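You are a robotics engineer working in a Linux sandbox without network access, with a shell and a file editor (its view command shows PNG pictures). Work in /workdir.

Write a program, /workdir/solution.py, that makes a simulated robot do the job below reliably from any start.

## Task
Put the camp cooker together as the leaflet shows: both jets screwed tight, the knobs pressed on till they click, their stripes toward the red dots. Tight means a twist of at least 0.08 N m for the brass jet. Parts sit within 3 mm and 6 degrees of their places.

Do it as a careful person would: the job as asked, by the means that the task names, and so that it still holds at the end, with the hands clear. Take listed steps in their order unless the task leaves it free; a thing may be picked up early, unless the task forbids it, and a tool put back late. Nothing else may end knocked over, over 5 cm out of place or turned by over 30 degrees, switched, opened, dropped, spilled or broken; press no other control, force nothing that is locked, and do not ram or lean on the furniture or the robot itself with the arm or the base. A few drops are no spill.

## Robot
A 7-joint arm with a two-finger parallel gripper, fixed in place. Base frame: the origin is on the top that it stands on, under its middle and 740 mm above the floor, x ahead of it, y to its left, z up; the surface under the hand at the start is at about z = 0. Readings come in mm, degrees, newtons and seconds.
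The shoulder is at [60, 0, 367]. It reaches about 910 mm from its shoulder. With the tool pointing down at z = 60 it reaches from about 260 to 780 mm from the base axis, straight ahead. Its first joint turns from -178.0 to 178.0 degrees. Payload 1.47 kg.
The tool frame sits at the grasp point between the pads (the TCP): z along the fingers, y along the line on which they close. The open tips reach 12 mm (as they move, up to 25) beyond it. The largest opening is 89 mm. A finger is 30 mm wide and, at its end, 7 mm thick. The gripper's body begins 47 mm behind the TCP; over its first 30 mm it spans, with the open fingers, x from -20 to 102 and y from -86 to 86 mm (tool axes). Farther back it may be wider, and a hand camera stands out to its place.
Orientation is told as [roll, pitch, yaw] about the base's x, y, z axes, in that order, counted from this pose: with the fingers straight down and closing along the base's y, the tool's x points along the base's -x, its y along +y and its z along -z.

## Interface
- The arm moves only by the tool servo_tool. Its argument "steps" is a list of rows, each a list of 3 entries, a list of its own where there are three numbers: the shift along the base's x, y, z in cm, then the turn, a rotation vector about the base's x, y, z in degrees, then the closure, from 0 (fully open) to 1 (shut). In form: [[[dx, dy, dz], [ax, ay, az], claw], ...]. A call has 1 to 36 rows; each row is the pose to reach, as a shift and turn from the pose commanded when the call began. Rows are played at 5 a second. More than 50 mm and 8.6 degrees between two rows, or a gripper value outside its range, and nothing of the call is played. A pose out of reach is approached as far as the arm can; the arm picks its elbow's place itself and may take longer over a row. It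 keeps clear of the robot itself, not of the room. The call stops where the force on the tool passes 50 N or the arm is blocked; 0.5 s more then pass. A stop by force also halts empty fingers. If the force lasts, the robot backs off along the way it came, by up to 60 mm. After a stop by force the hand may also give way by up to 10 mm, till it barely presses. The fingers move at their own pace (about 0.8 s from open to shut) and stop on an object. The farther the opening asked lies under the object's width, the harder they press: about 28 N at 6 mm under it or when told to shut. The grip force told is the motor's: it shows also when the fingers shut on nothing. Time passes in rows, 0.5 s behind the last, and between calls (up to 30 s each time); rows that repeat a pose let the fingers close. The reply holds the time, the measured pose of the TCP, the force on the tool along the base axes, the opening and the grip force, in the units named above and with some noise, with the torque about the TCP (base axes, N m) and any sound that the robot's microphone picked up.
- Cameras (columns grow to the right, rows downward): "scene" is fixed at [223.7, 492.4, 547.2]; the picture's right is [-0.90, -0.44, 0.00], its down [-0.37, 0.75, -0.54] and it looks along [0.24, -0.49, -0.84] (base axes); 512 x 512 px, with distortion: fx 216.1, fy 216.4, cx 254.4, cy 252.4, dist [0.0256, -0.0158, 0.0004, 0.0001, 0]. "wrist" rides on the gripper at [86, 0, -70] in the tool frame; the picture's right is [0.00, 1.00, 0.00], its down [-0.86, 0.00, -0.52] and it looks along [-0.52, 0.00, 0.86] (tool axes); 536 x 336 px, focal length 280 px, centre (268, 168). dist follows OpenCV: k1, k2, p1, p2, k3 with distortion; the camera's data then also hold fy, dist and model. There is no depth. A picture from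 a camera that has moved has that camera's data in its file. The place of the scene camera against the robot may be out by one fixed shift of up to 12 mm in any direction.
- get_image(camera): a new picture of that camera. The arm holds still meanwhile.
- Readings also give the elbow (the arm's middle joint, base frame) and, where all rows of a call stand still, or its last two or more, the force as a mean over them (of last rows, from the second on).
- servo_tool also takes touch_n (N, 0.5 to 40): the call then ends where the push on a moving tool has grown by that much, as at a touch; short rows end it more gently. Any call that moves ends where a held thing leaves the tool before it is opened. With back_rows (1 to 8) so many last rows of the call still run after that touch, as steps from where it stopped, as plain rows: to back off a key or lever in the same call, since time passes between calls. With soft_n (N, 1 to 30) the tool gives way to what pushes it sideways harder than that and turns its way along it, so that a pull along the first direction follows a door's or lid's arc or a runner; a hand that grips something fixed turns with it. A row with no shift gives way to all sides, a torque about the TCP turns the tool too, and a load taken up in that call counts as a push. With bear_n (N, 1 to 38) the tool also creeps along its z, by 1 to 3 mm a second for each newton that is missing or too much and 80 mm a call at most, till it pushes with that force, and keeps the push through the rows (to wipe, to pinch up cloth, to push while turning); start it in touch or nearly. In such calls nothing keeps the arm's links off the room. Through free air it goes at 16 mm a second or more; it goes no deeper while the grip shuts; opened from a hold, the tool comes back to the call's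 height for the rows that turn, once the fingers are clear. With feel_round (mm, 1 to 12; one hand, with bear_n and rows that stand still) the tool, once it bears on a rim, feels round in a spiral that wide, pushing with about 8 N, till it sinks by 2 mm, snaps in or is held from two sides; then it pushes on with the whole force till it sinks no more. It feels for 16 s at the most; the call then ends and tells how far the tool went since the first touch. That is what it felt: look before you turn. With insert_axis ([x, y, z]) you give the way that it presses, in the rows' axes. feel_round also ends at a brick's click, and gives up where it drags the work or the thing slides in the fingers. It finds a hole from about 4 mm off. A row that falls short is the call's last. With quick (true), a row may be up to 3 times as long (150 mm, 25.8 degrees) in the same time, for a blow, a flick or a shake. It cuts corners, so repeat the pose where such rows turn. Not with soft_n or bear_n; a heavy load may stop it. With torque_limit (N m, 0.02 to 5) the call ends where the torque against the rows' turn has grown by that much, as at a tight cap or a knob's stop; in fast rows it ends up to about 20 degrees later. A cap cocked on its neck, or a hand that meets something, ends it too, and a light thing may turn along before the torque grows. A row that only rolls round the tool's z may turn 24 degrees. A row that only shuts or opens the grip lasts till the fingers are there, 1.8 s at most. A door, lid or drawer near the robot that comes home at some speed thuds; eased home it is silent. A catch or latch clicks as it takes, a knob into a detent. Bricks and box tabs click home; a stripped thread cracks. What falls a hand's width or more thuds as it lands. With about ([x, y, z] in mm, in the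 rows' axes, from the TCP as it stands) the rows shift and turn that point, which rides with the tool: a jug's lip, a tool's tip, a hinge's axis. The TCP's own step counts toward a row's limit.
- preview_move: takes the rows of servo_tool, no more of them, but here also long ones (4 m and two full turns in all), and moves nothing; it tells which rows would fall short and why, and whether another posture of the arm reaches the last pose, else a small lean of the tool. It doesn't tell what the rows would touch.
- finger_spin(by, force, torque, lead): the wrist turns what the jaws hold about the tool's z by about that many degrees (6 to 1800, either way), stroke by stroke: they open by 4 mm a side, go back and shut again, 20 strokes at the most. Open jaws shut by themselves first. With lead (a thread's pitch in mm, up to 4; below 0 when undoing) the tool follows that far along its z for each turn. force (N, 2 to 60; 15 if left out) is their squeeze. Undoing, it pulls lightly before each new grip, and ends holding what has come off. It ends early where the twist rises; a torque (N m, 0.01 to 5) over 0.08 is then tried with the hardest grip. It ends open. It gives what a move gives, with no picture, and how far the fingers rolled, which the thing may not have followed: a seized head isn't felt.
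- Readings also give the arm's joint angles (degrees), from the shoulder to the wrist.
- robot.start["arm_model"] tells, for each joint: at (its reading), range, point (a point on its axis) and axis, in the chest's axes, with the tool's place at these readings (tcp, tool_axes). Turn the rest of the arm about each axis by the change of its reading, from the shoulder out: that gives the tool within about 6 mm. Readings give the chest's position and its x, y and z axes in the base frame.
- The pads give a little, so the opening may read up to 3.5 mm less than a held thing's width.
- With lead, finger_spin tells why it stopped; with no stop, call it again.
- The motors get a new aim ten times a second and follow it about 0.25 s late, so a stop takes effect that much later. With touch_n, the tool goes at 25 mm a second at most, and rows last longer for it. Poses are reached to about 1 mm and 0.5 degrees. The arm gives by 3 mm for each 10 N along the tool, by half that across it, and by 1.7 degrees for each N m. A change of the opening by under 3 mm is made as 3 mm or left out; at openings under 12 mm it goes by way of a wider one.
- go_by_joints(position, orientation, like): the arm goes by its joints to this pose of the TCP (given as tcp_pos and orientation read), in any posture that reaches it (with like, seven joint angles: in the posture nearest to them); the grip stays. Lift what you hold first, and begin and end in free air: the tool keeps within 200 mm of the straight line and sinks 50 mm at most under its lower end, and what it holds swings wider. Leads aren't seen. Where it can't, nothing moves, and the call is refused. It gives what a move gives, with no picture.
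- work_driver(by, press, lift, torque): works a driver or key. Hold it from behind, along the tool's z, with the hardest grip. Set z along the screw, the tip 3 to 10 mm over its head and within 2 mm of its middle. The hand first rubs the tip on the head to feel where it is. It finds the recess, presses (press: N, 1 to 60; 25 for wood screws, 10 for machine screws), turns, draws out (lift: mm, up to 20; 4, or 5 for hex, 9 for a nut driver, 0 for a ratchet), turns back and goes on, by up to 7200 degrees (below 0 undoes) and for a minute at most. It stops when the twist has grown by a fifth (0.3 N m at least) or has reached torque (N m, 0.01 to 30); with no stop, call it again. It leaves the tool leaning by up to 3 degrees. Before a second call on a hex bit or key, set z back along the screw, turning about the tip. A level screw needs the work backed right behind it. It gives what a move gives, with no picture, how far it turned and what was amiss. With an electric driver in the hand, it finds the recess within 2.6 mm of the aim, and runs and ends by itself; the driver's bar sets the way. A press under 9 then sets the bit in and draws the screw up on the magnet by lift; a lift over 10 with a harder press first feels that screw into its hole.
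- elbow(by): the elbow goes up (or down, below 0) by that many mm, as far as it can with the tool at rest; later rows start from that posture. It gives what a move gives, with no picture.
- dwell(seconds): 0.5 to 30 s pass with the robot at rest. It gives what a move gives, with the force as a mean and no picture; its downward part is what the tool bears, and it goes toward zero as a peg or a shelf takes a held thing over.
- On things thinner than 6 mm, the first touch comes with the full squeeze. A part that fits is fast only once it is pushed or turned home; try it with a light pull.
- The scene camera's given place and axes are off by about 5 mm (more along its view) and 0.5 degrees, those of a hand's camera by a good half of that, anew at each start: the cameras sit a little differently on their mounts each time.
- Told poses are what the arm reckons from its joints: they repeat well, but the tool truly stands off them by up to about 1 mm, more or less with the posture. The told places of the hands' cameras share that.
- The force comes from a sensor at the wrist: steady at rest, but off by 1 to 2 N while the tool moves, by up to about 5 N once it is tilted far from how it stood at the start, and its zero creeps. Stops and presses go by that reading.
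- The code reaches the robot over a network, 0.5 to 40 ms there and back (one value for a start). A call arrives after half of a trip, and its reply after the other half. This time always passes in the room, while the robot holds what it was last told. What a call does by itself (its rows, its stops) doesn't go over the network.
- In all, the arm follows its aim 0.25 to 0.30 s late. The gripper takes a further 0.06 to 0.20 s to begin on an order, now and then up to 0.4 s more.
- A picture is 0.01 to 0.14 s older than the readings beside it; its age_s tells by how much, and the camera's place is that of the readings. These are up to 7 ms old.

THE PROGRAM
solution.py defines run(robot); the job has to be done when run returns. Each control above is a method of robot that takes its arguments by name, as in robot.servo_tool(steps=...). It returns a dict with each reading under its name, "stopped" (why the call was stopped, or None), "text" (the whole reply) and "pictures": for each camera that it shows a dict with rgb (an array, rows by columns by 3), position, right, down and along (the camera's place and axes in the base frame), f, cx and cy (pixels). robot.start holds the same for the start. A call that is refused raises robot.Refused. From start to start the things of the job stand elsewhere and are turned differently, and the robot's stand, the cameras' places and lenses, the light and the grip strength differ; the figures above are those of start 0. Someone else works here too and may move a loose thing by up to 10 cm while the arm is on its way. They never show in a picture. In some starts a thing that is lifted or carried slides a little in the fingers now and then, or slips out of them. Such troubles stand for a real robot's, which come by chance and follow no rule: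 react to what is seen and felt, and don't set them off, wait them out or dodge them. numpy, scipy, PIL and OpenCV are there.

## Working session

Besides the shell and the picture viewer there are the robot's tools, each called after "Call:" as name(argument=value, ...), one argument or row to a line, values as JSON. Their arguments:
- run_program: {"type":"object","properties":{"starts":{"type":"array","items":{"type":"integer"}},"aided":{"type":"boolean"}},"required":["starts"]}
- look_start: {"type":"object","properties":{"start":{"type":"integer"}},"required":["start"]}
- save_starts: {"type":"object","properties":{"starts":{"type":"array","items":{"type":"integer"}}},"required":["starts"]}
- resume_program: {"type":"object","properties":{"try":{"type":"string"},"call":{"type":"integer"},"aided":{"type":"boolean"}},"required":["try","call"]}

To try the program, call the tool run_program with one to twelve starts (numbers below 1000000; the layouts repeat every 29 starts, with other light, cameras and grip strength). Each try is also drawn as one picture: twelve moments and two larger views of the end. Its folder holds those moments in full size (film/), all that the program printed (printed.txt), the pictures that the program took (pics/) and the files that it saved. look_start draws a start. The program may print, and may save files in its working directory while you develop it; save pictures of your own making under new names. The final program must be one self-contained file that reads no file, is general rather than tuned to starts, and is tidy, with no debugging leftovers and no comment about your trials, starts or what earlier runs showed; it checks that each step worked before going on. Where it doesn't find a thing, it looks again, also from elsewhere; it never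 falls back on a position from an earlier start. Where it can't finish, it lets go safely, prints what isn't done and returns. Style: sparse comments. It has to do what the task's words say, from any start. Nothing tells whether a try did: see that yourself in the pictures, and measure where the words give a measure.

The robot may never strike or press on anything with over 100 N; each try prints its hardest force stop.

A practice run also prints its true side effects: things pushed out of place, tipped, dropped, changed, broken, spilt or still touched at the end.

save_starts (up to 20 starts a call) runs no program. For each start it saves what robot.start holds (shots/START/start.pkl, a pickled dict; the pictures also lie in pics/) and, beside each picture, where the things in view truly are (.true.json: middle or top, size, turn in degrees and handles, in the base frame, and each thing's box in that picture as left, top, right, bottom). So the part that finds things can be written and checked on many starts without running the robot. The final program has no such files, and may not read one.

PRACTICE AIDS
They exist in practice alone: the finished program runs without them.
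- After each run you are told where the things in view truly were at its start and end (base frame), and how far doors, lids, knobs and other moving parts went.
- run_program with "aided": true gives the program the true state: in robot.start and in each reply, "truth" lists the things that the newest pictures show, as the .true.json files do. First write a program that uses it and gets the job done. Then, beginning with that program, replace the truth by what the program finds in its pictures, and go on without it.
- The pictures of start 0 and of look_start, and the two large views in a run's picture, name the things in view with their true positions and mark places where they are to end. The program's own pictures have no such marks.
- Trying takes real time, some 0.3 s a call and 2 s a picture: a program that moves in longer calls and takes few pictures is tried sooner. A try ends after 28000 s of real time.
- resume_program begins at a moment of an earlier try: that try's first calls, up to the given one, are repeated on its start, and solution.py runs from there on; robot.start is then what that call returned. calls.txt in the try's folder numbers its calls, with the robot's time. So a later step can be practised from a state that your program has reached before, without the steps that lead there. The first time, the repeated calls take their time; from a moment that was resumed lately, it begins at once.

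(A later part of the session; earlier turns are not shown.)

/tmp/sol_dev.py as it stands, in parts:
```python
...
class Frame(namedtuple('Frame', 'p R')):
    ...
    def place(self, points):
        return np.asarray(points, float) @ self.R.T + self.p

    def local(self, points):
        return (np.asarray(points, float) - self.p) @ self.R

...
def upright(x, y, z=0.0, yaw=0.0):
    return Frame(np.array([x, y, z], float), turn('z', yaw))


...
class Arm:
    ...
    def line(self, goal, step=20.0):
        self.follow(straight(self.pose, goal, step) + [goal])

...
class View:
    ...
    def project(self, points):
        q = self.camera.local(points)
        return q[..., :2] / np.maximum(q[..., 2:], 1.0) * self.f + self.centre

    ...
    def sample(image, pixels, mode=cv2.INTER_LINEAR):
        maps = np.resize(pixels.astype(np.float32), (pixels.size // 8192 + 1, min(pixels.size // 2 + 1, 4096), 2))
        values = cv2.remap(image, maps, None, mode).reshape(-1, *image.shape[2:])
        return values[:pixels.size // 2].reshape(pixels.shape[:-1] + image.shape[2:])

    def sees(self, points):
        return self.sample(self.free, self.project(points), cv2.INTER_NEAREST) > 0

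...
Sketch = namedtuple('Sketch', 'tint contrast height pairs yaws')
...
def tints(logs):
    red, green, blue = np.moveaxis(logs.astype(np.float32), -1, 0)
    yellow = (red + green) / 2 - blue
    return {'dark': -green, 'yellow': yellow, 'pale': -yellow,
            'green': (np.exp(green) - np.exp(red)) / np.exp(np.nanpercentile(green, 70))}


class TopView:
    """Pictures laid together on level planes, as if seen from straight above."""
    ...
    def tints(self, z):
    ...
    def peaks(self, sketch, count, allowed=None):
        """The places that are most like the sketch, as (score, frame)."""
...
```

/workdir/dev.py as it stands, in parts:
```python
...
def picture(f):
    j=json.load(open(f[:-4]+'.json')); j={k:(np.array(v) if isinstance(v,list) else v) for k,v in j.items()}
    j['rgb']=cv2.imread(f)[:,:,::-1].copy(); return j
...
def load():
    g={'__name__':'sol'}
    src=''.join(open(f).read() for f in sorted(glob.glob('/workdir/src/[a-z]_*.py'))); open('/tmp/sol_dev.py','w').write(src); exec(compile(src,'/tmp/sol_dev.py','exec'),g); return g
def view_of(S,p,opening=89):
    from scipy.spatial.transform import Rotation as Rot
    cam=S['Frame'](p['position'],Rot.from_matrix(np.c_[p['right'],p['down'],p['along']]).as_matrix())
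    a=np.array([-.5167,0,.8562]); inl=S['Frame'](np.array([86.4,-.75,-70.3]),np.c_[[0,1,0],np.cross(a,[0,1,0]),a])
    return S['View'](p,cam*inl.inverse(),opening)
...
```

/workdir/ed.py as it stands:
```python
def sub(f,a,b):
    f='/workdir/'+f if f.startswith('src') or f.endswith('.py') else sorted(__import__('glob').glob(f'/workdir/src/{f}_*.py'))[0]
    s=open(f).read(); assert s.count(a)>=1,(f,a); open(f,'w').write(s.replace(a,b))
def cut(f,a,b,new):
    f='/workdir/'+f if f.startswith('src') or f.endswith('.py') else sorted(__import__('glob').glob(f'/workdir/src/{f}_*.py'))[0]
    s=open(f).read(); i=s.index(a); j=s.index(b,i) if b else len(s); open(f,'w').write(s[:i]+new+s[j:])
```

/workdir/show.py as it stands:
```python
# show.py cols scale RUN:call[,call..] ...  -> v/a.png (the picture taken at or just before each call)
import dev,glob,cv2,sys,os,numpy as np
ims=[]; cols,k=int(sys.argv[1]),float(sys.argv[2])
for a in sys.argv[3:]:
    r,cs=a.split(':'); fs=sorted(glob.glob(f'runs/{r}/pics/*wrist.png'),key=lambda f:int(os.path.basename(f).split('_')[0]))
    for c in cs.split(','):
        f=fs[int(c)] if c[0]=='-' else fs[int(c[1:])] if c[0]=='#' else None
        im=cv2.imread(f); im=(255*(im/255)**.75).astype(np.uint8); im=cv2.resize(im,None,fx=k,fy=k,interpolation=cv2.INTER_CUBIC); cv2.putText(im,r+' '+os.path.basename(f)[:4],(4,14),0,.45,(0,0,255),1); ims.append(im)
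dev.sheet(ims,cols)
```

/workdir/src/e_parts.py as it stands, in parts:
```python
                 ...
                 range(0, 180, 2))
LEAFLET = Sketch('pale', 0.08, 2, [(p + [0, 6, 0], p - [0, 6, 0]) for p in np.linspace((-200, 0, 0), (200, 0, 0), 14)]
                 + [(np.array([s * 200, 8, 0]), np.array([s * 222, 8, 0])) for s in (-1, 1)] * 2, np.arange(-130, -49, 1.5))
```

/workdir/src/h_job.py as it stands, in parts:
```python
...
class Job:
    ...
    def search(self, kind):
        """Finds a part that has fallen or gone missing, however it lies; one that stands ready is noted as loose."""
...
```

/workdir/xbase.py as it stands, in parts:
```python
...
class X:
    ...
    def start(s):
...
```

```bash
cd /workdir; grep -n "" runs/071_start87/log.txt | sed -n 33,110p | cut -c1-190; cat src/g_stray.py
```

```text
33:[130 #23 419s]     touch [-0.3  0.7  5.4] [0.4 0.2 0.7] w 5.1
34:[134 #24 423s]     looks_seated [ 0.9 -0.6 -0. ] [0. 0. 0.] 0.85
35:[134 #24 423s] DRIP DISH [ 68.7 415.7] cost 3 lean 0  r417 b94 t-4 r225 b20 t-18
36:[139 #25 430s]     again [-0.3  0.3  0. ] 0.0
37:[144 #26 435s]     grip [ 0.2 -0.5 -0. ] [-0. -0. -0.] 0.88
38:[145 #26 436s]     width 5.1
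39:[151 #27 448s]     check_load [-0.  -1.   3.4] [-0. -0. -0.] 0.73
40:[151 #27 448s]     check_load [ 0.  -1.  -1.6] [-0. -0. -0.] 0.73
41:[151 #27 448s]     check_load [ 0.  -1.  -6.6] [-0. -0. -0.] 0.74
42:[151 #27 448s]     check_case [-0.3  0.2  0.1] [-0.  0.  0.] 0.83
43:[153 #27 455s]     touch [-0.2  0.7  5. ] [ 0.4  0.5 -0.2] w 4.8
44:[157 #28 458s]     looks_seated [ 0.8 -1.   0. ] [-0. -0.  0.] 0.78
45:[157 #28 458s] LARGE BURNER RING [ 510.2 -413.9] cost 0 lean 0  r611 b-42 t2 r306 b39 t2
46:[162 #29 466s]     again [-1.   0.3  0. ] 0.0
47:[167 #30 473s]     grip [-0.1 -0.1  0. ] [-0. -0.  0.] 0.59
48:[168 #30 474s]     width 52.8
49:[170 #30 482s] STOP servo_tool stopped in row 5: the held thing left the tool; the commanded pose is now the measured one [507.3, 32.8, 78.5] [0.4, 0.6, 0.6] [3.4, 24.5, 0.7, 132.8, -1.2,
50:[170 #30 482s] TROUBLE stopped in row 5: the held thing left the tool; the commanded pose is now the measured one
51:[193 #38 531s] SEEK large burner ring 1.14 [549.    5.3  25.5] tilt 171 [(array([548.,   5.,  29.]), 143)]
52:[237 #52 614s] SEEK large burner ring 1.06 [550.1   4.5  27.1] tilt 167 [(array([548.,   5.,  29.]), 143)]
53:[237 #52 614s] REGRIP cost 60 [552.3  -1.8  32.1] tw -75 30 -> -50.0 0
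54:[239 #52 628s]     touch [ 0.5  0.1 41.1] [-0.4 -0.1  0.5] w 68.1
55:[239 #52 628s] TROUBLE something is in the way of the fallen large burner ring
56:[251 #56 652s] SEEK large burner ring 2.07 [541.7   4.8  17.2] tilt 180 []
57:[251 #56 652s] REGRIP cost 103 [540.4   0.1  24.2] tw 75 0 -> -50.0 0
58:[253 #56 670s]     touch [-0.5  0.4 17.5] [-0.7  0.3  0.5] w 68.1
59:[253 #56 670s] TROUBLE something is in the way of the fallen large burner ring
60:[265 #60 692s] SEEK large burner ring 2.08 [541.6   4.9  17.4] tilt 180 []
61:[265 #60 692s] REGRIP cost 38 [541.5   4.2  27.8] tw -100 35 -> -50.0 0
62:[267 #60 710s]     touch [ 0.4 -0.5 16. ] [-0.5 -0.3  0.6] w 68.1
63:[267 #60 710s] TROUBLE something is in the way of the fallen large burner ring
64:[279 #64 733s] SEEK large burner ring 2.07 [541.6   5.   17.3] tilt 180 []
65:[279 #64 733s] REGRIP cost 103 [540.3   0.2  24.1] tw 75 0 -> -50.0 0
66:[281 #64 748s]     touch [-0.2 -0.4 14.3] [-0.8  0.5  1.1] w 68.1
67:[281 #64 748s] TROUBLE something is in the way of the fallen large burner ring
68:[293 #68 770s] SEEK large burner ring 2.08 [541.6   4.8  17.1] tilt 179 []
69:[293 #68 770s] REGRIP cost 38 [541.5   4.   27.8] tw -100 35 -> -50.0 0
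70:[295 #68 786s]     touch [ 0.  -0.5 13.3] [-0.4 -0.6  0.8] w 68.1
71:[295 #68 786s] TROUBLE something is in the way of the fallen large burner ring
72:[307 #72 809s] SEEK large burner ring 2.05 [541.7   4.9  17.4] tilt 180 []
73:[307 #72 809s] REGRIP cost 103 [540.3   0.1  24.1] tw 75 0 -> -50.0 0
74:[309 #72 826s]     touch [-1.   0.2 11.3] [-0.7  0.8  1.6] w 68.1
75:[309 #72 826s] TROUBLE something is in the way of the fallen large burner ring
76:[321 #76 848s] SEEK large burner ring 2.05 [541.7   5.   17.3] tilt 180 []
77:[321 #76 848s] REGRIP cost 39 [541.2   4.5  27.8] tw -131 35 -> -50.0 0
78:[325 #76 866s]     touch [-0.4 -0.3  1.6] [-0.9 -0.5  0.5] w 68.1
79:[328 #76 870s]   rest (array([535.3, -66.8,  30.7]), 0)
80:[335 #76 888s]     touch [0.6 0.  2.9] [ 0.5  0.1 -0.6] w 54.0
81:[351 #80 918s] SEEK large burner ring 1.75 [535.2 -69.3  23.4] tilt 70 [(array([536., -69.,  25.]), 67)]
82:[351 #80 918s] REGRIP cost 2 [549.5 -71.9  41.4] tw -3 25 -> -44.63851469881078 -0
83:[354 #80 936s]     touch [ 0.1 -0.  41.3] [-0.5  0.5  1.9] w 68.1
84:[354 #80 936s] TROUBLE something is in the way of the fallen large burner ring
85:[369 #84 966s] SEEK large burner ring 1.82 [535.3 -69.3  23.4] tilt 70 [(array([536., -69.,  25.]), 67)]
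86:[369 #84 966s] REGRIP cost 2 [549.6 -71.8  41.5] tw -3 25 -> -45.4590103114687 -0
87:[372 #84 980s]     touch [ 0.3 -0.6 38.9] [0.  0.2 1.4] w 68.1
88:[372 #84 980s] TROUBLE something is in the way of the fallen large burner ring
89:[387 #88 1010s] SEEK large burner ring 1.85 [535.2 -69.3  23.1] tilt 70 [(array([536., -69.,  25.]), 67)]
90:[387 #88 1010s] REGRIP cost 2 [549.5 -71.9  41.5] tw -3 25 -> -45.29903115285143 -0
91:[390 #88 1025s]     touch [ 0.1 -0.2 33.6] [-0.3 -0.1  1.2] w 68.1
92:[390 #88 1025s] TROUBLE something is in the way of the fallen large burner ring
93:[405 #92 1054s] SEEK large burner ring 1.80 [535.4 -69.2  23.8] tilt 70 [(array([536., -69.,  25.]), 67)]
94:[405 #92 1054s] REGRIP cost 2 [549.6 -71.8  41.5] tw -3 25 -> -44.84916513563195 -0
95:[408 #92 1071s]     touch [ 0.6 -0.2 34.1] [-0.4  0.   1.5] w 68.1
96:[408 #92 1071s] TROUBLE something is in the way of the fallen large burner ring
97:[423 #96 1101s] SEEK large burner ring 1.86 [535.3 -69.3  23.4] tilt 70 [(array([536., -69.,  25.]), 67)]
98:[423 #96 1101s] REGRIP cost 2 [549.6 -71.9  41.5] tw -3 25 -> -45.44056021487428 -0
99:[426 #96 1118s]     touch [ 0.4 -0.2 34. ] [-0.4  0.6  1. ] w 68.1
100:[426 #96 1118s] TROUBLE something is in the way of the fallen large burner ring
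101:[441 #100 1147s] SEEK large burner ring 1.82 [535.1 -69.1  23. ] tilt 70 [(array([536., -69.,  25.]), 67)]
102:[441 #100 1147s] REGRIP cost 2 [549.4 -71.7  41.5] tw -3 25 -> -45.374841118343156 -0
103:[444 #100 1166s]     touch [ 1.1 -0.5 29.6] [-0.5  0.1  1.4] w 68.1
104:[444 #100 1166s] TROUBLE something is in the way of the fallen large burner ring


# ---------------------------------------------------------------- setting a fallen part right

# A regrip: the pose that takes a part, its width there, and the lean and twist at which to leave it.
Regrip = namedtuple('Regrip', 'cost pose width lean twist')
# The cooker's right wall, and the place along it for leaning a shield.
WALL, WALL_Y = 172.0, -40.0


def awkwardness(pose, opening, blocks):
    """Infinite where the arm can't take the pose or the hand has no room."""
    if strain(pose) > 20 or abs(twist(pose)) > 150:
        return np.inf
    wrist = wrist_point(pose) + grid(50, 50, [-55])
    room = min(gap(blocks, tool_at(pose).place(hand_points(opening))), gap(blocks, wrist), wrist[0, 2] - 15)
    return strain(pose) + (twist(pose) / 90) ** 2 + max(0, 10 - room) ** 2 / 5 if room > 0.5 else np.inf


def lowest(pose, points):
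    return tool_at(pose).place(points)[:, 2].min()


def plan_regrip(part, blocks):
    """Takes the part across its waist, so that a change of lean stands it up; failing that, by its ends, to move it clear."""
    (kind, frame), best = part, Regrip(np.inf, None, 0, 0, 0)
    body, hold, axis = BODIES[kind], (kind.spare_holds + kind.holds)[0], frame.R[:, 2]
    frame = raised(frame, -body.lowest(frame) * (body.lowest(frame) < 2.5))
    corners, floor = frame.place(body.corners), body.lowest(frame) + 1.2
    steepest, most_lift, falls_back = (-72, 5, 80) if kind in CAPS else (-50, 4, 100)
    for heading in frame.yaw + np.arange(0, 360, 90 if kind is SUPPORT else 5):
        across, ahead = axes(heading, 0)[:, 1], unit(heading)
        askew, tilt = np.degrees(np.arcsin(min(abs(axis @ across), 1))), np.degrees(np.arctan2(axis @ ahead, axis[2]))
        by_ends = abs(axis @ ahead) < 0.1 and askew > 45 and body.size < 60
        if askew > 15 and not by_ends:
            continue
        waist = frame.place(body.middle if by_ends or kind is JET else (hold.tips + 6.5) * UP) + hold.y * across
        width = np.ptp(corners @ across) if by_ends else hold.width
        tips = [(x, 0, finger_reach(width)) for x in (-15, 15)]
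        turned = wrap(heading - np.degrees(np.arctan2(axis[1], axis[0]))) if 20 < frame.tilt < 160 else 180 * (tilt < 0)
        for lean in range(-30, 36, 5):
            leave = lean if by_ends else np.clip(lean - tilt, steepest, 35)
            left = abs(tilt - lean + leave)
            for x in range(-10, 11, 5):
                pose = Pose(waist - axes(heading, lean) @ [x, 0, finger_reach(width) - 6.5], heading, lean)
                lift = max(floor - lowest(pose, tips), 0)
                pose = raised(pose, lift)
                held, leaving = tool_at(pose).local(corners), pose._replace(lean=leave)
                fall = max(lowest(leaving, held) - lowest(leaving, tips), 0)
                cost = (40 if by_ends else (askew / 4) ** 2 + left / 4 + 8 * (left > 30)) + lift ** 2 + fall / 2 + (x / 8) ** 2
                cost += (lean / 30) ** 2 + (leave / 40) ** 2 + 6 * (leave > 25) + 60 * (left > falls_back)
                if lift < most_lift and cost < best.cost:
                    cost += awkwardness(pose, width + 14, blocks)
                    if cost < best.cost:
                        best = Regrip(cost, pose, width, leave, np.clip(turned, -110, 110) * (left > 20 or by_ends))
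    return best


def plan_rest(start, lean, turned, points, blocks, table):
    """A pose, at the lean and about the twist, in which the points of hand and load meet the table on a free spot."""
    best = np.inf, None
    for cost, spot in free_spots(table, blocks):
        for change in (0, 20, -20, 40, -40) if lean >= -30 else (0, 30, -30, 45, -45, 60, -60):
            pose = Pose(spot, polar(spot)[1] + turned * (lean >= -30) + change, lean)
            pose = raised(pose, -lowest(pose, points))
            total = cost / 2 + np.linalg.norm(spot - start) / 40 + abs(change) / 10
            room = gap(blocks, tool_at(pose).place(points)) if total < best[0] else 0
            if room > 12:
                best = min(best, (total + (40 - room) / 3 + awkwardness(pose, 60, blocks), pose), key=lambda b: b[0])
    return best[1]


def plan_edge_grip(frame, blocks):
    """The pose that spans a flat shield from edge to edge, as (cost, pose, side); side is 1 where the bead is on its left."""
    options = []
    for side in (1, -1):
        heading = np.degrees(np.arctan2(frame.R[1, 2], frame.R[0, 2])) - 90 * side
        for along in (0, 20, -20, 40, -40):
            p = frame.place([along, 0, 42.5])
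            pose = Pose(np.array([*p[:2], (p[2] - 2) * (p[2] > 6) + finger_reach(89)]), heading, 0.0)
            options.append((awkwardness(raised(pose, 2), 97, blocks) + abs(along) / 5 + 25 * (side < 0), pose, side))
    return min(options, key=lambda option: option[0])


def wall_pose(case):
    """The pose that leans a shield, held by its edges, against the cooker's right wall."""
    pose = Pose(case.place([WALL + 38, WALL_Y, 9.5]), case.yaw + 90, 0.0, 56.0)
    return pose._replace(p=tool_at(pose).place([0, -42.5, -12.5]))


def plan_drag(part, blocks):
    """The pose that presses on a part, and the level shift that brings the part into the open."""
    kind, frame = part
    shadow, corners = frame.place(kind.points) * [1, 1, 0], frame.place(BODIES[kind].corners)
    way = max((60 * unit(a) for a in range(0, 360, 15)),
              key=lambda way: gap(blocks, shadow + way) + 2 * gap(blocks, shadow + way / 3) - abs(polar(shadow.mean(0) + way)[0] - 400) / 15)
    if kind is SHIELD and frame.tilt > 35:
        spots = frame.place([(x, 0, z) for x in (0, -35, 35) for z in (20, 42, 65)])
    else:
        spots = [np.array([*frame.place((84 if kind is SHIELD else kind.height / 2) * UP)[:2], corners[:, 2].max()])]
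    poses = [Pose(spot - finger_reach(0) * axes(heading, lean)[:, 2], heading, lean) for spot in spots
             for heading in frame.yaw + np.arange(0, 360, 90 if kind is SHIELD else 30) for lean in (0, 12, -12, 24, -24)]
    cost, pose = min(((awkwardness(raised(pose, 5), 0, blocks) + awkwardness(shifted(pose, 5 * UP + way), 0, blocks)
                       + pose.p[2] / 3 + abs(pose.lean) / 2, pose) for pose in poses), key=lambda option: option[0])
    if cost == np.inf:
        raise Trouble(f'there is no room to reach the {kind.name}')
    return pose, way
```

```bash
cd /workdir && cat src/f_stray.py
```

```text
# ---------------------------------------------------------------- finding a part that fell

def no_marks(eye):
    return np.zeros((0, 10))


def underside(radius, polarity):
    return lambda eye: circle(radius, 0, 16, polarity) if eye[2] < -0.3 * np.linalg.norm(eye) else no_marks(eye)


def ring_marks(eye):
    return circle(16.2, 34 * (eye[2] > 0), 24) if abs(eye[2]) > 0.3 * np.linalg.norm(eye) else no_marks(eye)


def knob_marks(eye):
    return rectangle(7.5, 0, 6.05, 2.05, 25, [7, 2], -1) if eye[2] > 0.3 * np.linalg.norm(eye) else underside(3.3, 1)(eye)


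class Body:
    """A part in any position: its convex pieces, the marks within its outline, and the tilts and spins that it may lie at."""

    def __init__(self, kind, pieces, marks, tilts, spins=(0,), outline=None):
        self.corners, self.marks, self.outline = np.vstack(pieces), marks, outline or solid(pieces)
        self.middle, self.size = kind.height / 2 * UP, np.ptp(self.corners, axis=0).max()
        self.kind, self.tilts, self.spins = kind, tilts, spins

    def shape(self, eye):
        return np.vstack([self.outline(eye), self.marks(eye)])

    def lowest(self, frame):
        return frame.place(self.corners)[:, 2].min()

    def lies(self, tilt, step):
        """Frames at the tilt, with the part's middle over the origin and its lowest corner level with it."""
        yaws, spins = (np.arange(0, 360, step), self.spins) if tilt % 180 else (np.arange(0, self.kind.symmetry or 1, step), [0])
        turns = [turn('ZYZ', [yaw, tilt, spin]) for yaw in yaws for spin in spins]
        return [Frame(-R @ self.middle * [1, 1, 0] - (self.corners @ R[2]).min() * UP, R) for R in turns]


BODIES = {body.kind: body for body in (
    Body(JET, [drum((7.8, 0), (7.8, 10.7), (6.4, 11.9), (3, 13))], underside(3.3, 1), (0, 45, 90, 180)),
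    Body(DISH, [drum((40, 0), (45.1, 14))], lambda eye: dish_shape(eye)[48:], (0, 15, 30)),
    *(Body(kind, [drum((19.5, 0), (19.5, 19)), drum((kind.half[0], 19), (kind.half[0], 34))], ring_marks, (0, 25, 80, 180))
      for kind in RINGS),
    *(Body(kind, [drum((15.3, 0), (15.3, 7)), drum((kind.half[0], 7), (kind.half[0], 13), (12, 15))], underside(15.3, 0),
           (0, 25, 160, 180)) for kind in CAPS),
    Body(SUPPORT, [box(44, 44, 0, 62)], no_marks, (0,), outline=support_shape),
    Body(KNOB, [drum((14.7, 0), (14.7, 10.4)), box(14.3, 3.7, 10.4, 25)], knob_marks, (0, 45, 90, 125, 180), (0, 90)),
    Body(SHIELD, [np.vstack([box(70, 1, 0, 85), box(70, 3, 81, 83)])], lambda eye: rod(eye, (-70, 0, 82), (70, 0, 82), 3, 16, 0),
         (2, 20, 45, 68, 88), (90,)))}


def contrast(kind, frame, views, shifts, reach):
    """How well the part's outline parts its tint from the ground, for each shift of the frame."""
    total, count = np.zeros(len(shifts)), np.zeros(len(shifts))
    for view, layers in views:
        near = np.flatnonzero(view.sees(frame.p + shifts))
        if len(near):
            camera = view.camera.p - shifts[near].mean(0)
            rows = moved(BODIES[kind].outline(frame.local(camera)), frame)
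            inner, outer = (view.sample(layers, view.project(shifts[near, None] + rows[:, :3] + d * rows[:, 3:6]))
                            for d in (-min(reach, 1 if kind is SUPPORT else 9), reach))
            seen, step = inner[..., 0] * outer[..., 0], inner - outer
            merit = np.clip(step[..., 1] / kind.sketch.contrast, -1, 1)
            if kind.sketch.tint == 'pale':
                merit = np.maximum(merit, np.minimum(np.abs(step[..., 2]) / 0.2, 1) * inner[..., 3] * 0.7)
            total[near] += (merit * seen).mean(1)
            count[near] += seen.mean(1)
    return total / np.maximum(count, 1.5)


def layered(kind, view):
    tint = tints(np.log(view.rgb + 8))
    grey = (np.abs(tint['yellow'] - np.percentile(tint['yellow'], 15)) < 0.12) & (tint['dark'] < -4.2)
    return view, np.dstack([view.free, tint[kind.sketch.tint], tint['dark'], grey]).astype(np.float32)


def grid(reach, step, heights):
    span = np.arange(-(reach // step), reach // step + 1) * step
    return np.array([(x, y, z) for x in span for y in span for z in heights], float)


def likely_places(kind, views, places, count):
    """The places, well apart, at which the part is most likely to rest."""
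    body, layers, found = BODIES[kind], [layered(kind, view) for view in views], []
    lies = [lie for tilt in body.tilts for lie in body.lies(tilt, 1400 / body.size + 2)]
    merit = np.max([contrast(kind, lie, layers, places, body.size / 14 + 2) for lie in lies], axis=0)
    for _ in range(count):
        found.append(places[merit.argmax()])
        merit[np.linalg.norm(places - found[-1], axis=1) < body.size / 2 + 8] = -1
    return found


def ground(case, points):
    return DECK * np.all(np.abs(case.local(points)[..., :2]) < [172, 105], axis=-1)


def lie_of(kind, views, place, floor):
    """How a part that rests near the place lies, as (merit, frame)."""
    body, layers, results = BODIES[kind], [layered(kind, view) for view in views], []
    step = 1.2 + body.size / 50
    shifts = place + grid(4 * step, step, np.arange(max(floor - place[2], -20), 25 if place[2] else 9, 4))
    for tilt in body.tilts:
        lies = body.lies(tilt, min(1000 / body.size, 24))
        merit = np.array([contrast(kind, lie, layers, shifts, step + 0.5) for lie in lies])
        starts = []
        for i in np.argsort(-merit.max(1)):
            if len(starts) < 4 and all(np.abs(lies[i].R - other.R).max() > 0.7 for other in starts):
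                starts.append(lies[i]._replace(p=lies[i].p + shifts[merit[i].argmax()]))
        for frame in starts:
            spread = (3, 3, 3, 10, 10, 15 * bool(kind.symmetry))
            frame, share = fit(body.shape, frame, views, spread, (5, 4, 3, 2, 2, 1.5), frame._replace(p=frame.place(body.middle)))
            marks = sum((np.abs(m[1]) < 0.9).sum() - 0.4 * m[3] for m in (match(v, body.marks, frame, 1.5) for v in views))
            sunk = max(floor - body.lowest(frame) - 2, 0)
            tint = contrast(kind, frame, layers, np.zeros((1, 3)), 2)[0]
            results.append((share + tint + np.clip(marks / 150, -0.2, 0.2) - sunk / 12, frame))
    return max(results, key=lambda result: result[0])


def stray_places(kind, point, reach, case, known):
    """Where a part may have come to rest: on the table, the cooker or a tall part, but not where its like is known to be."""
    places = point * [1, 1, 0] + grid(reach, 3 + BODIES[kind].size / 16, [0])
    places[:, 2] = ground(case, places)
    places = places[((places[:, 0] > 137) | (np.abs(places[:, 1] - 42) > 170)) & (polar(places.T)[0] < 720) & (places[:, 0] > -100)]
    perches = []
    for other in known:
        apart = np.linalg.norm((places - other.frame.p)[:, :2], axis=1)
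        if other.kind in (SUPPORT, SHIELD) and BODIES[kind].size > 40:
            perches += [[x, y, other.frame.p[2] + other.kind.height] for x, y, _ in places[apart < 60]]
        if any({kind, other.kind} <= alike for alike in ({kind}, {*RINGS}, {*CAPS, KNOB})):
            places = places[apart > max(min(other.kind.half), 12)]
    return np.vstack([places, *perches])


def find_stray(kind, views, point, reach, case, known, seat):
    """The likeliest frame, within reach of the point, of a part that is none of the known ones, as (merit, frame)."""
    middle, places = BODIES[kind].middle, likely_places(kind, views, stray_places(kind, point, reach, case, known), 3)
    if np.linalg.norm((seat.p - point)[:2]) < 100:
        places.append(seat.p)
    found = [lie_of(kind, views, place, ground(case, place)) for place in places]
    found = [(merit, frame) for merit, frame in found
             if all(np.linalg.norm(frame.place(middle) - other.frame.place(middle)) > 13 for other in known if other.kind is kind)]
    return max(found, key=lambda f: f[0] - np.linalg.norm((f[1].p - point)[:2]) / 400 * (reach < 300), default=(0, None))
```

```bash
cd /workdir && python3 show.py 3 1.0 "071_start87:#3,#8,#37,#54,#78,#79"; grep SURVEY runs/071_start87/log.txt; ls runs/071_start87/film; ./py <<'E'
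import json,pickle,numpy as np,glob,re
T=pickle.load(open('truth.pkl','rb'))
for f in sorted(glob.glob('runs/0[5-7]*/snap.json')):
    D=list(json.load(open(f)).values())
    if not D or not D[0]['leaflet']: continue
    n=int(re.search(r'start(\d+)',f)[1]); L=D[0]['leaflet']; p,R=np.array(L[0]),np.array(L[1])
    t=[t for t in T[n%29] if 'leaflet' in t['name']]
    if t: print(f[5:16],n%29,p.round(),round(np.degrees(np.arctan2(R[1,0],R[0,0]))),'truth local',((np.array(t[0]['centre'])-p)@R).round(),t[0]['yaw'],t[0]['size'])
E
```

```text
[55 #14 71s] SURVEY 16 of 16 [276.2 117.5   0. ] -98.4 [ 0.5  2.8 -2.5  0.1  0.1  0.   0.1 -0.   0. ] [544. 240.   0.]
00_0s.png
01_24s.png
02_55s.png
03_92s.png
04_120s.png
05_253s.png
06_395s.png
07_491s.png
08_627s.png
09_786s.png
10_991s.png
11_1175s.png
054_start33 4 [564. 192.   0.] -92 truth local [  4.  95. 133.] -92.0 [420.0, 193.0, 265.0]
055_start30 1 [544.   6.   0.] -88 truth local [ -2.  97. 133.] -89.0 [420.0, 193.0, 265.0]
055_start32 3 [552. 118.   0.] -96 truth local [ -3.  98. 133.] -96.0 [420.0, 193.0, 265.0]
055_start35 6 [518. 104.   0.] -85 truth local [  3.  96. 133.] -85.0 [420.0, 193.0, 265.0]
055_start36 7 [486. 238.   0.] -94 truth local [  8.  97. 133.] -93.0 [420.0, 193.0, 265.0]
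055_start37 8 [556. 120.   0.] -94 truth local [ -4.  97. 133.] -94.0 [420.0, 193.0, 265.0]
055_start38 9 [490. 134.   0.] -88 truth local [ -6.  96. 133.] -88.0 [420.0, 193.0, 265.0]
066_start58 0 [558.  60.   0.] -85 truth local [ -4.  98. 133.] -85.0 [420.0, 193.0, 265.0]
066_start59 1 [540.   8.   0.] -88 truth local [  1. 101. 133.] -89.0 [420.0, 193.0, 265.0]
068_start61 3 [552. 120.   0.] -97 truth local [ -4.  98. 133.] -96.0 [420.0, 193.0, 265.0]
068_start62 4 [564. 194.   0.] -92 truth local [  6.  95. 133.] -92.0 [420.0, 193.0, 265.0]
068_start63 5 [562.  52.   0.] -97 truth local [  3. 100. 133.] -97.0 [420.0, 193.0, 265.0]
068_start64 6 [516. 102.   0.] -85 truth local [  2.  98. 133.] -85.0 [420.0, 193.0, 265.0]
068_start65 7 [484. 226.   0.] -94 truth local [ -4.  98. 133.] -93.0 [420.0, 193.0, 265.0]
068_start66 8 [552. 132.   0.] -94 truth local [  8. 102. 133.] -94.0 [420.0, 193.0, 265.0]
070_start67 9 [488. 134.   0.] -88 truth local [ -6.  98. 133.] -88.0 [420.0, 193.0, 265.0]
071_start87 0 [544. 240.   0.] -84 truth local [179.  91. 133.] -85.0 [420.0, 193.0, 265.0]
071_start88 1 [548.   6.   0.] -88 truth local [ -2.  93. 133.] -89.0 [420.0, 193.0, 265.0]
071_start90 3 [554. 128.   0.] -97 truth local [  4.  97. 133.] -96.0 [420.0, 193.0, 265.0]
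071_start91 4 [562. 190.   0.] -92 truth local [  2.  97. 133.] -92.0 [420.0, 193.0, 265.0]
071_start92 5 [564.  50.   0.] -97 truth local [  1.  98. 133.] -97.0 [420.0, 193.0, 265.0]
```

View /workdir/v/a.png

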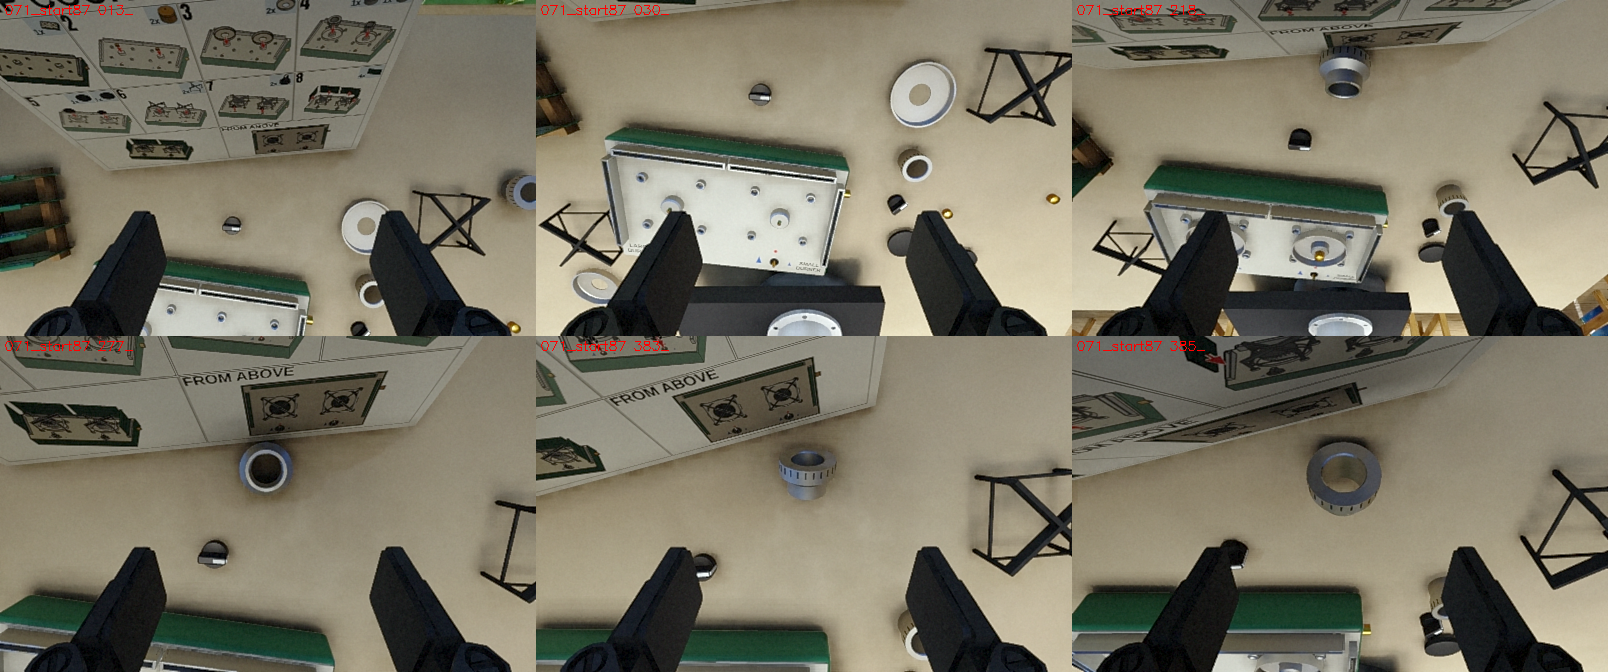

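View /workdir/runs/071_start87/film.png

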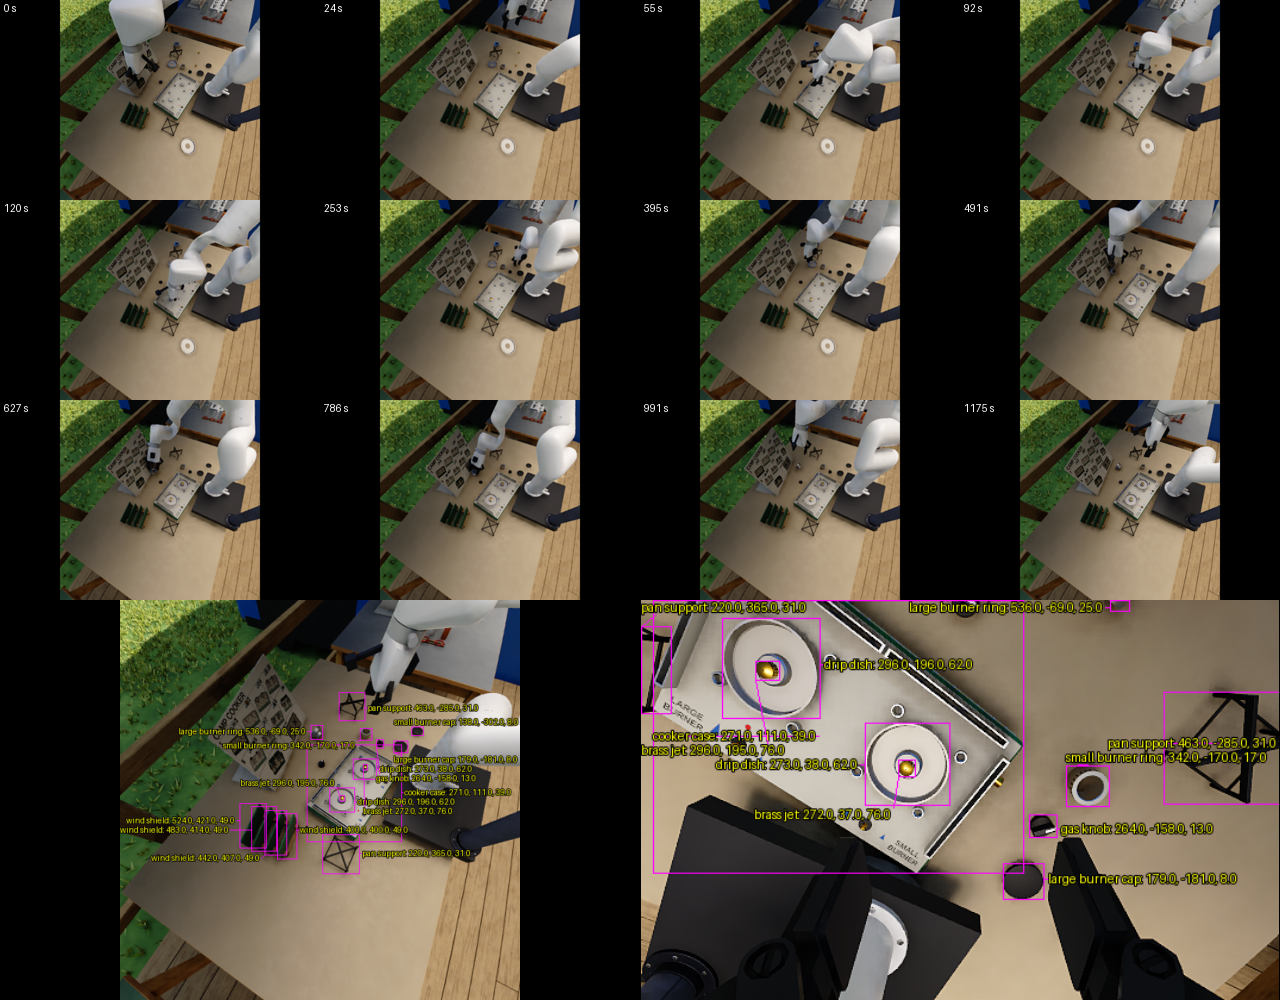

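```bash
cd /workdir; cat > t_leaf.py <<'E'
import dev,glob,re,json,os,sys,pickle,cv2,numpy as np
S=dev.load(); globals().update({k:v for k,v in S.items() if not k.startswith('__')})
T=pickle.load(open('truth.pkl','rb'))
def surveys():
    for run in sorted(glob.glob('runs/*')):
        fs=sorted(glob.glob(run+'/pics/*wrist.png'),key=lambda f:int(os.path.basename(f).split('_')[0]))
        if len(fs)<15 or not os.path.exists(run+'/log.txt') or '#14' not in open(run+'/log.txt').readline(): continue
        n=int(re.search(r'start(\d+)',run)[1]); t=[t for t in T[n%29] if 'leaflet' in t['name']]
        yield run,fs[1:11],(upright(*t[0]['centre'][:2],0,t[0]['yaw'])*upright(0,-97) if t else None)
def views_of(fs): return [dev.view_of(S,dev.picture(f)) for f in fs]
if __name__=='__main__':
    ims=[]
    for run,fs,fr in surveys():
        if fr is None: continue
        vs=views_of(fs); s,x=np.mgrid[310:-20:-1,-230:230]
        P=fr.place(np.stack([x,s*134/297,s*265/297],-1))
        v=max(vs,key=lambda v:v.sees(P).sum()); im=v.sample(v.rgb,v.project(P)); ims.append(im)
    print(len(ims)); A=np.array(ims); m=A.sum(0)/np.maximum((A.sum(-1,keepdims=True)>0).sum(0),1)
    m=cv2.resize(np.clip(m*1.6,0,255).astype(np.uint8)[:,:,::-1],None,fx=3,fy=3)
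    for x in range(-200,201,50): cv2.putText(m,str(x),((x+230)*3-12,985),0,.5,(0,0,255),1); cv2.line(m,((x+230)*3,960),((x+230)*3,970),(0,0,255))
    for s in range(0,300,25): cv2.putText(m,str(s),(2,(310-s)*3+5),0,.5,(0,0,255),1)
    cv2.imwrite('v/a.png',m)
E
python3 t_leaf.py
```

```text
12
```

View /workdir/v/a.png

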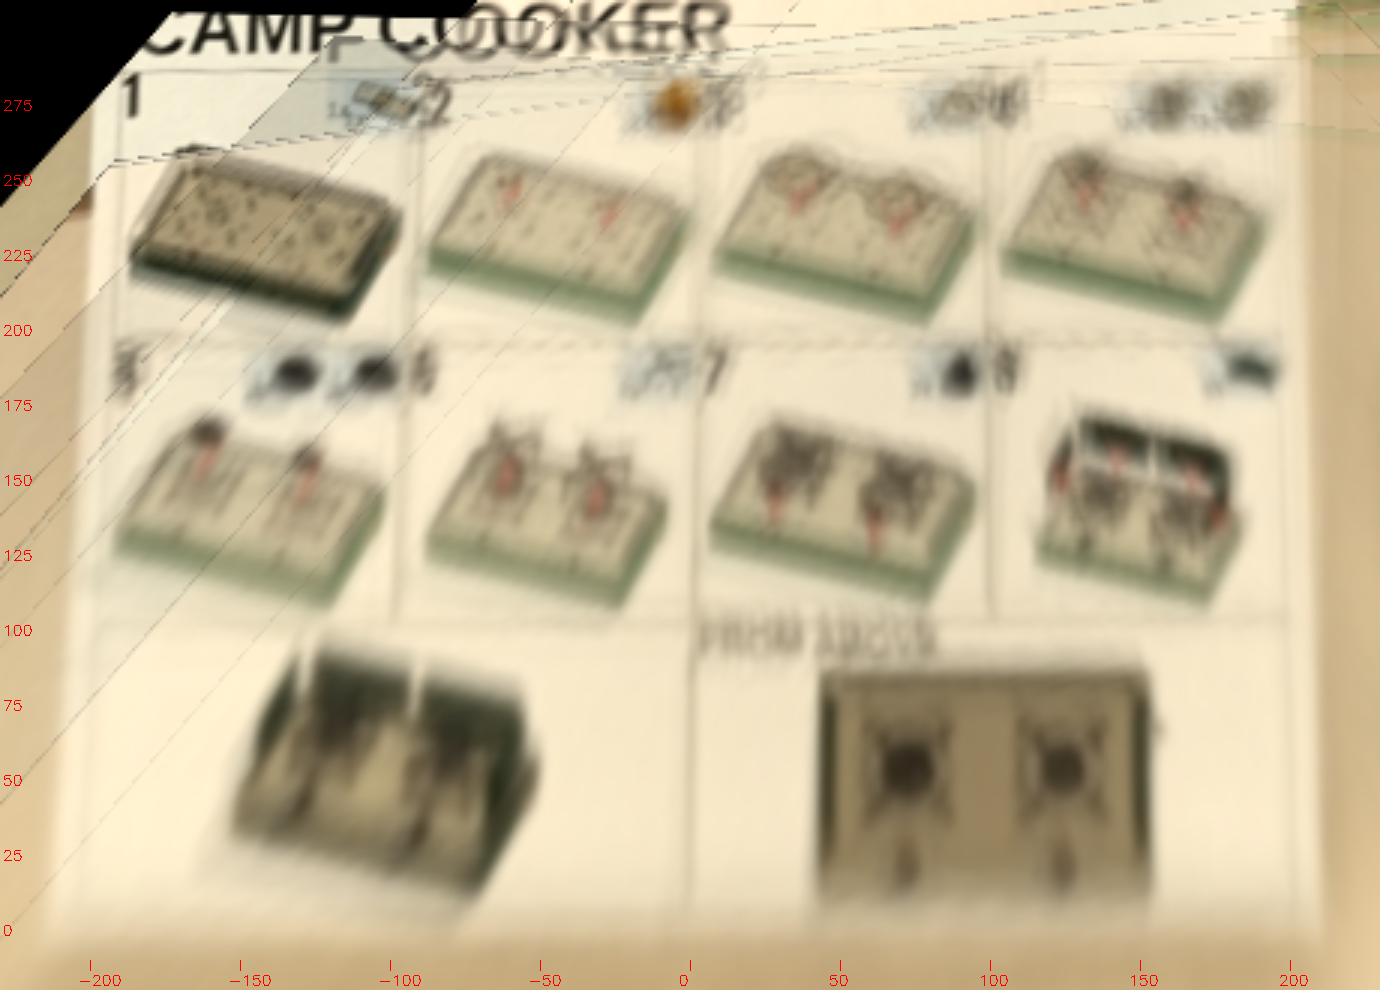

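```bash
cd /workdir && cat > t_leaf2.py <<'E'
from t_leaf import *
ims=[]
for run,fs,fr in surveys():
    if fr is None: continue
    top=TopView(views_of(fs),(0,0),(2,2)); y,x=np.mgrid[130:-40:-1,-230:230]; top.points=fr.place(np.stack([x,y,0*x],-1))[...,:2]
    d=top.tints(42)['dark']; ims.append(d-np.nanmedian(d))
m=np.nanmean(ims,0); sd=np.nanstd(ims,0)
m=cv2.cvtColor(cv2.resize(np.clip(200-m*170,0,255).astype(np.uint8),None,fx=3,fy=3),cv2.COLOR_GRAY2BGR)
for x in range(-200,201,25): cv2.putText(m,str(x),((x+230)*3-12,505),0,.4,(0,0,255),1); cv2.line(m,((x+230)*3,480),((x+230)*3,490),(0,0,255))
for s in range(-20,130,10): cv2.putText(m,str(s),(2,(130-s)*3+5),0,.4,(0,0,255),1)
cv2.imwrite('v/a.png',m)
E
python3 t_leaf2.py
```

```text
(no output)
```

View /workdir/v/a.png

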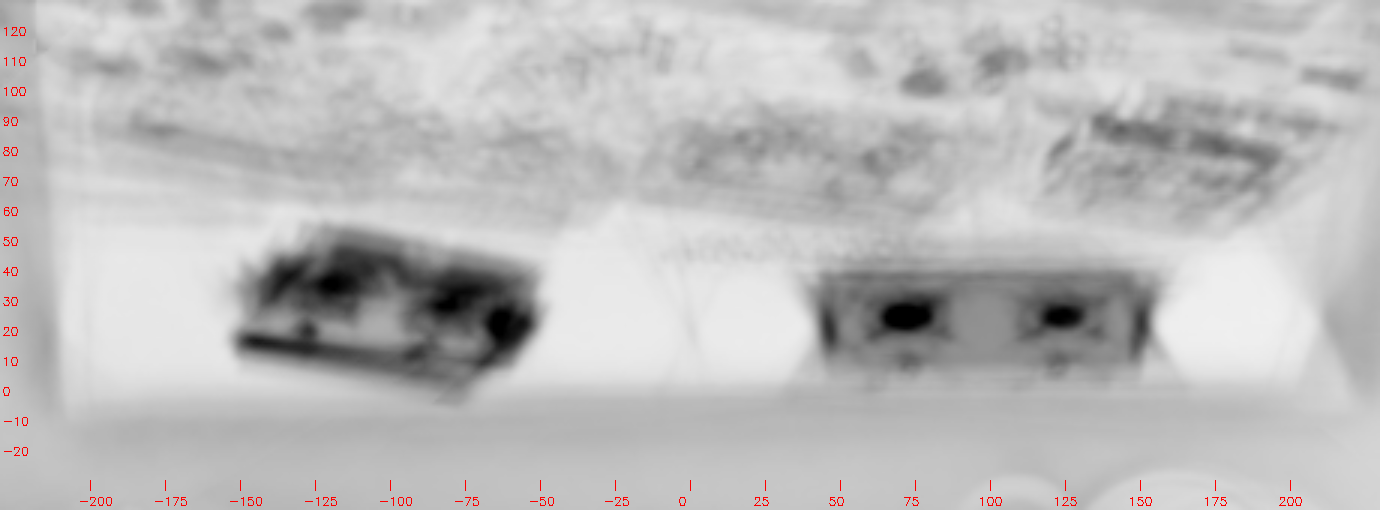

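```bash
cd /workdir && ./py <<'E'
from ed import *
cut('e','LEAFLET = Sketch',None,"""# The two dark drawings at the leaflet's foot.
LEAFLET = Sketch('dark', 0.7, 42, [((x, y, 0), (x + dx, y + dy, 0)) for x, y, ways in (
    (-143, 17, ((-18, 0), (0, -13))), (-120, 36, ((-45, 0), (0, 27))), (-82, 30, ((55, 0), (0, 28))), (-60, 22, ((18, 0), (8, -18))),
    (48, 22, ((-16, 0),)), (73, 25, ((-58, 0), (0, 24))), (124, 25, ((60, 0), (0, 24))), (149, 22, ((16, 0),))) for dx, dy in ways],
    np.arange(-130, -49, 1.5))
""")
E
cat > t_leaf3.py <<'E'
from t_leaf import *
for run,fs,fr in surveys():
    top=TopView(views_of(fs),(150,-500),(850,500)); x=top.points[...,0]
    P=top.peaks(LEAFLET,3,(x>350))
    print(run[5:],[('%.2f'%s,*((fr.local(p.p)[:2].round(),round(p.yaw-fr.yaw)) if fr else (p.p[:2],round(p.yaw)))) for s,p in P], 'abs'*(fr is None))
E
python3 t_leaf3.py | sed 's/array//g'
```

```text
068_start61 [('1.00', ([ 0., -2.]), 1), ('0.79', ([ 9., 28.]), 14), ('0.79', ([-18., -36.]), -25)] 
068_start62 [('1.00', ([-3., -0.]), 1), ('0.74', ([ 2., 36.]), 14), ('0.74', ([-166., -142.]), -24)] 
068_start63 [('0.99', ([ 1., -3.]), 0), ('0.77', ([-171., -205.]), -10), ('0.73', ([-163., -174.]), -16)] 
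068_start64 [('0.98', ([1., 1.]), 0), ('0.72', ([-141., -154.]), 15), ('0.67', ([11., 26.]), 10)] 
068_start65 [('0.98', ([2., 1.]), 0), ('0.72', ([-20., -38.]), -25), ('0.70', ([ 218., -100.]), -1)] 
068_start66 [('1.00', ([ 0., -4.]), 2), ('0.85', ([ 6., 22.]), 14), ('0.84', ([-137., -162.]), -12)] 
070_start67 [('0.96', ([4., 5.]), -2), ('0.77', ([-157., -126.]), 9), ('0.70', ([223., -87.]), 20)] 
070_start68 [('0.98', ([562., -82.]), -88), ('0.75', ([440., 172.]), -86), ('0.72', ([436., 146.]), -90)] abs
070_start69 [('0.99', ([530., 130.]), -88), ('0.75', ([558., 124.]), -76), ('0.68', ([456., 340.]), -50)] abs
070_start70 [('0.97', ([496., 128.]), -90), ('0.74', ([368., 326.]), -94), ('0.73', ([524., 120.]), -78)] abs
070_start71 [('1.00', ([538., 224.]), -80), ('0.71', ([408., 298.]), -56), ('0.68', ([490., 252.]), -110)] abs
070_start72 [('1.00', ([558., -18.]), -97), ('0.81', ([368., 194.]), -78), ('0.78', ([400., 210.]), -90)] abs
071_start73 [('1.00', ([520., -58.]), -85), ('0.78', ([386., 178.]), -100), ('0.74', ([360., 160.]), -85)] abs
071_start76 [('1.00', ([550., 160.]), -96), ('0.87', ([480., -46.]), -73), ('0.77', ([582., -92.]), -94)] abs
071_start87 [('1.00', ([-0.,  2.]), 0), ('0.73', ([18., 30.]), -10), ('0.71', ([-240., -118.]), -33)] 
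071_start88 [('0.99', ([-1.,  4.]), 1), ('0.71', ([-253., -138.]), 39), ('0.71', ([-24., -62.]), -38)] 
071_start89 [('1.00', ([568.,  26.]), -96), ('0.75', ([382., 232.]), -86), ('0.68', ([394., 260.]), -102)] abs
071_start90 [('0.99', ([-2.,  0.]), 1), ('0.77', ([-18., -36.]), -25), ('0.76', ([ 7., 27.]), 11)] 
071_start91 [('1.00', ([-1., -0.]), 1), ('0.77', ([ 4., 28.]), 12), ('0.71', ([-156., -140.]), -21)] 
071_start92 [('1.00', ([-1.,  1.]), 2), ('0.80', ([-176., -204.]), -9), ('0.74', ([-169., -229.]), 8)] 
```

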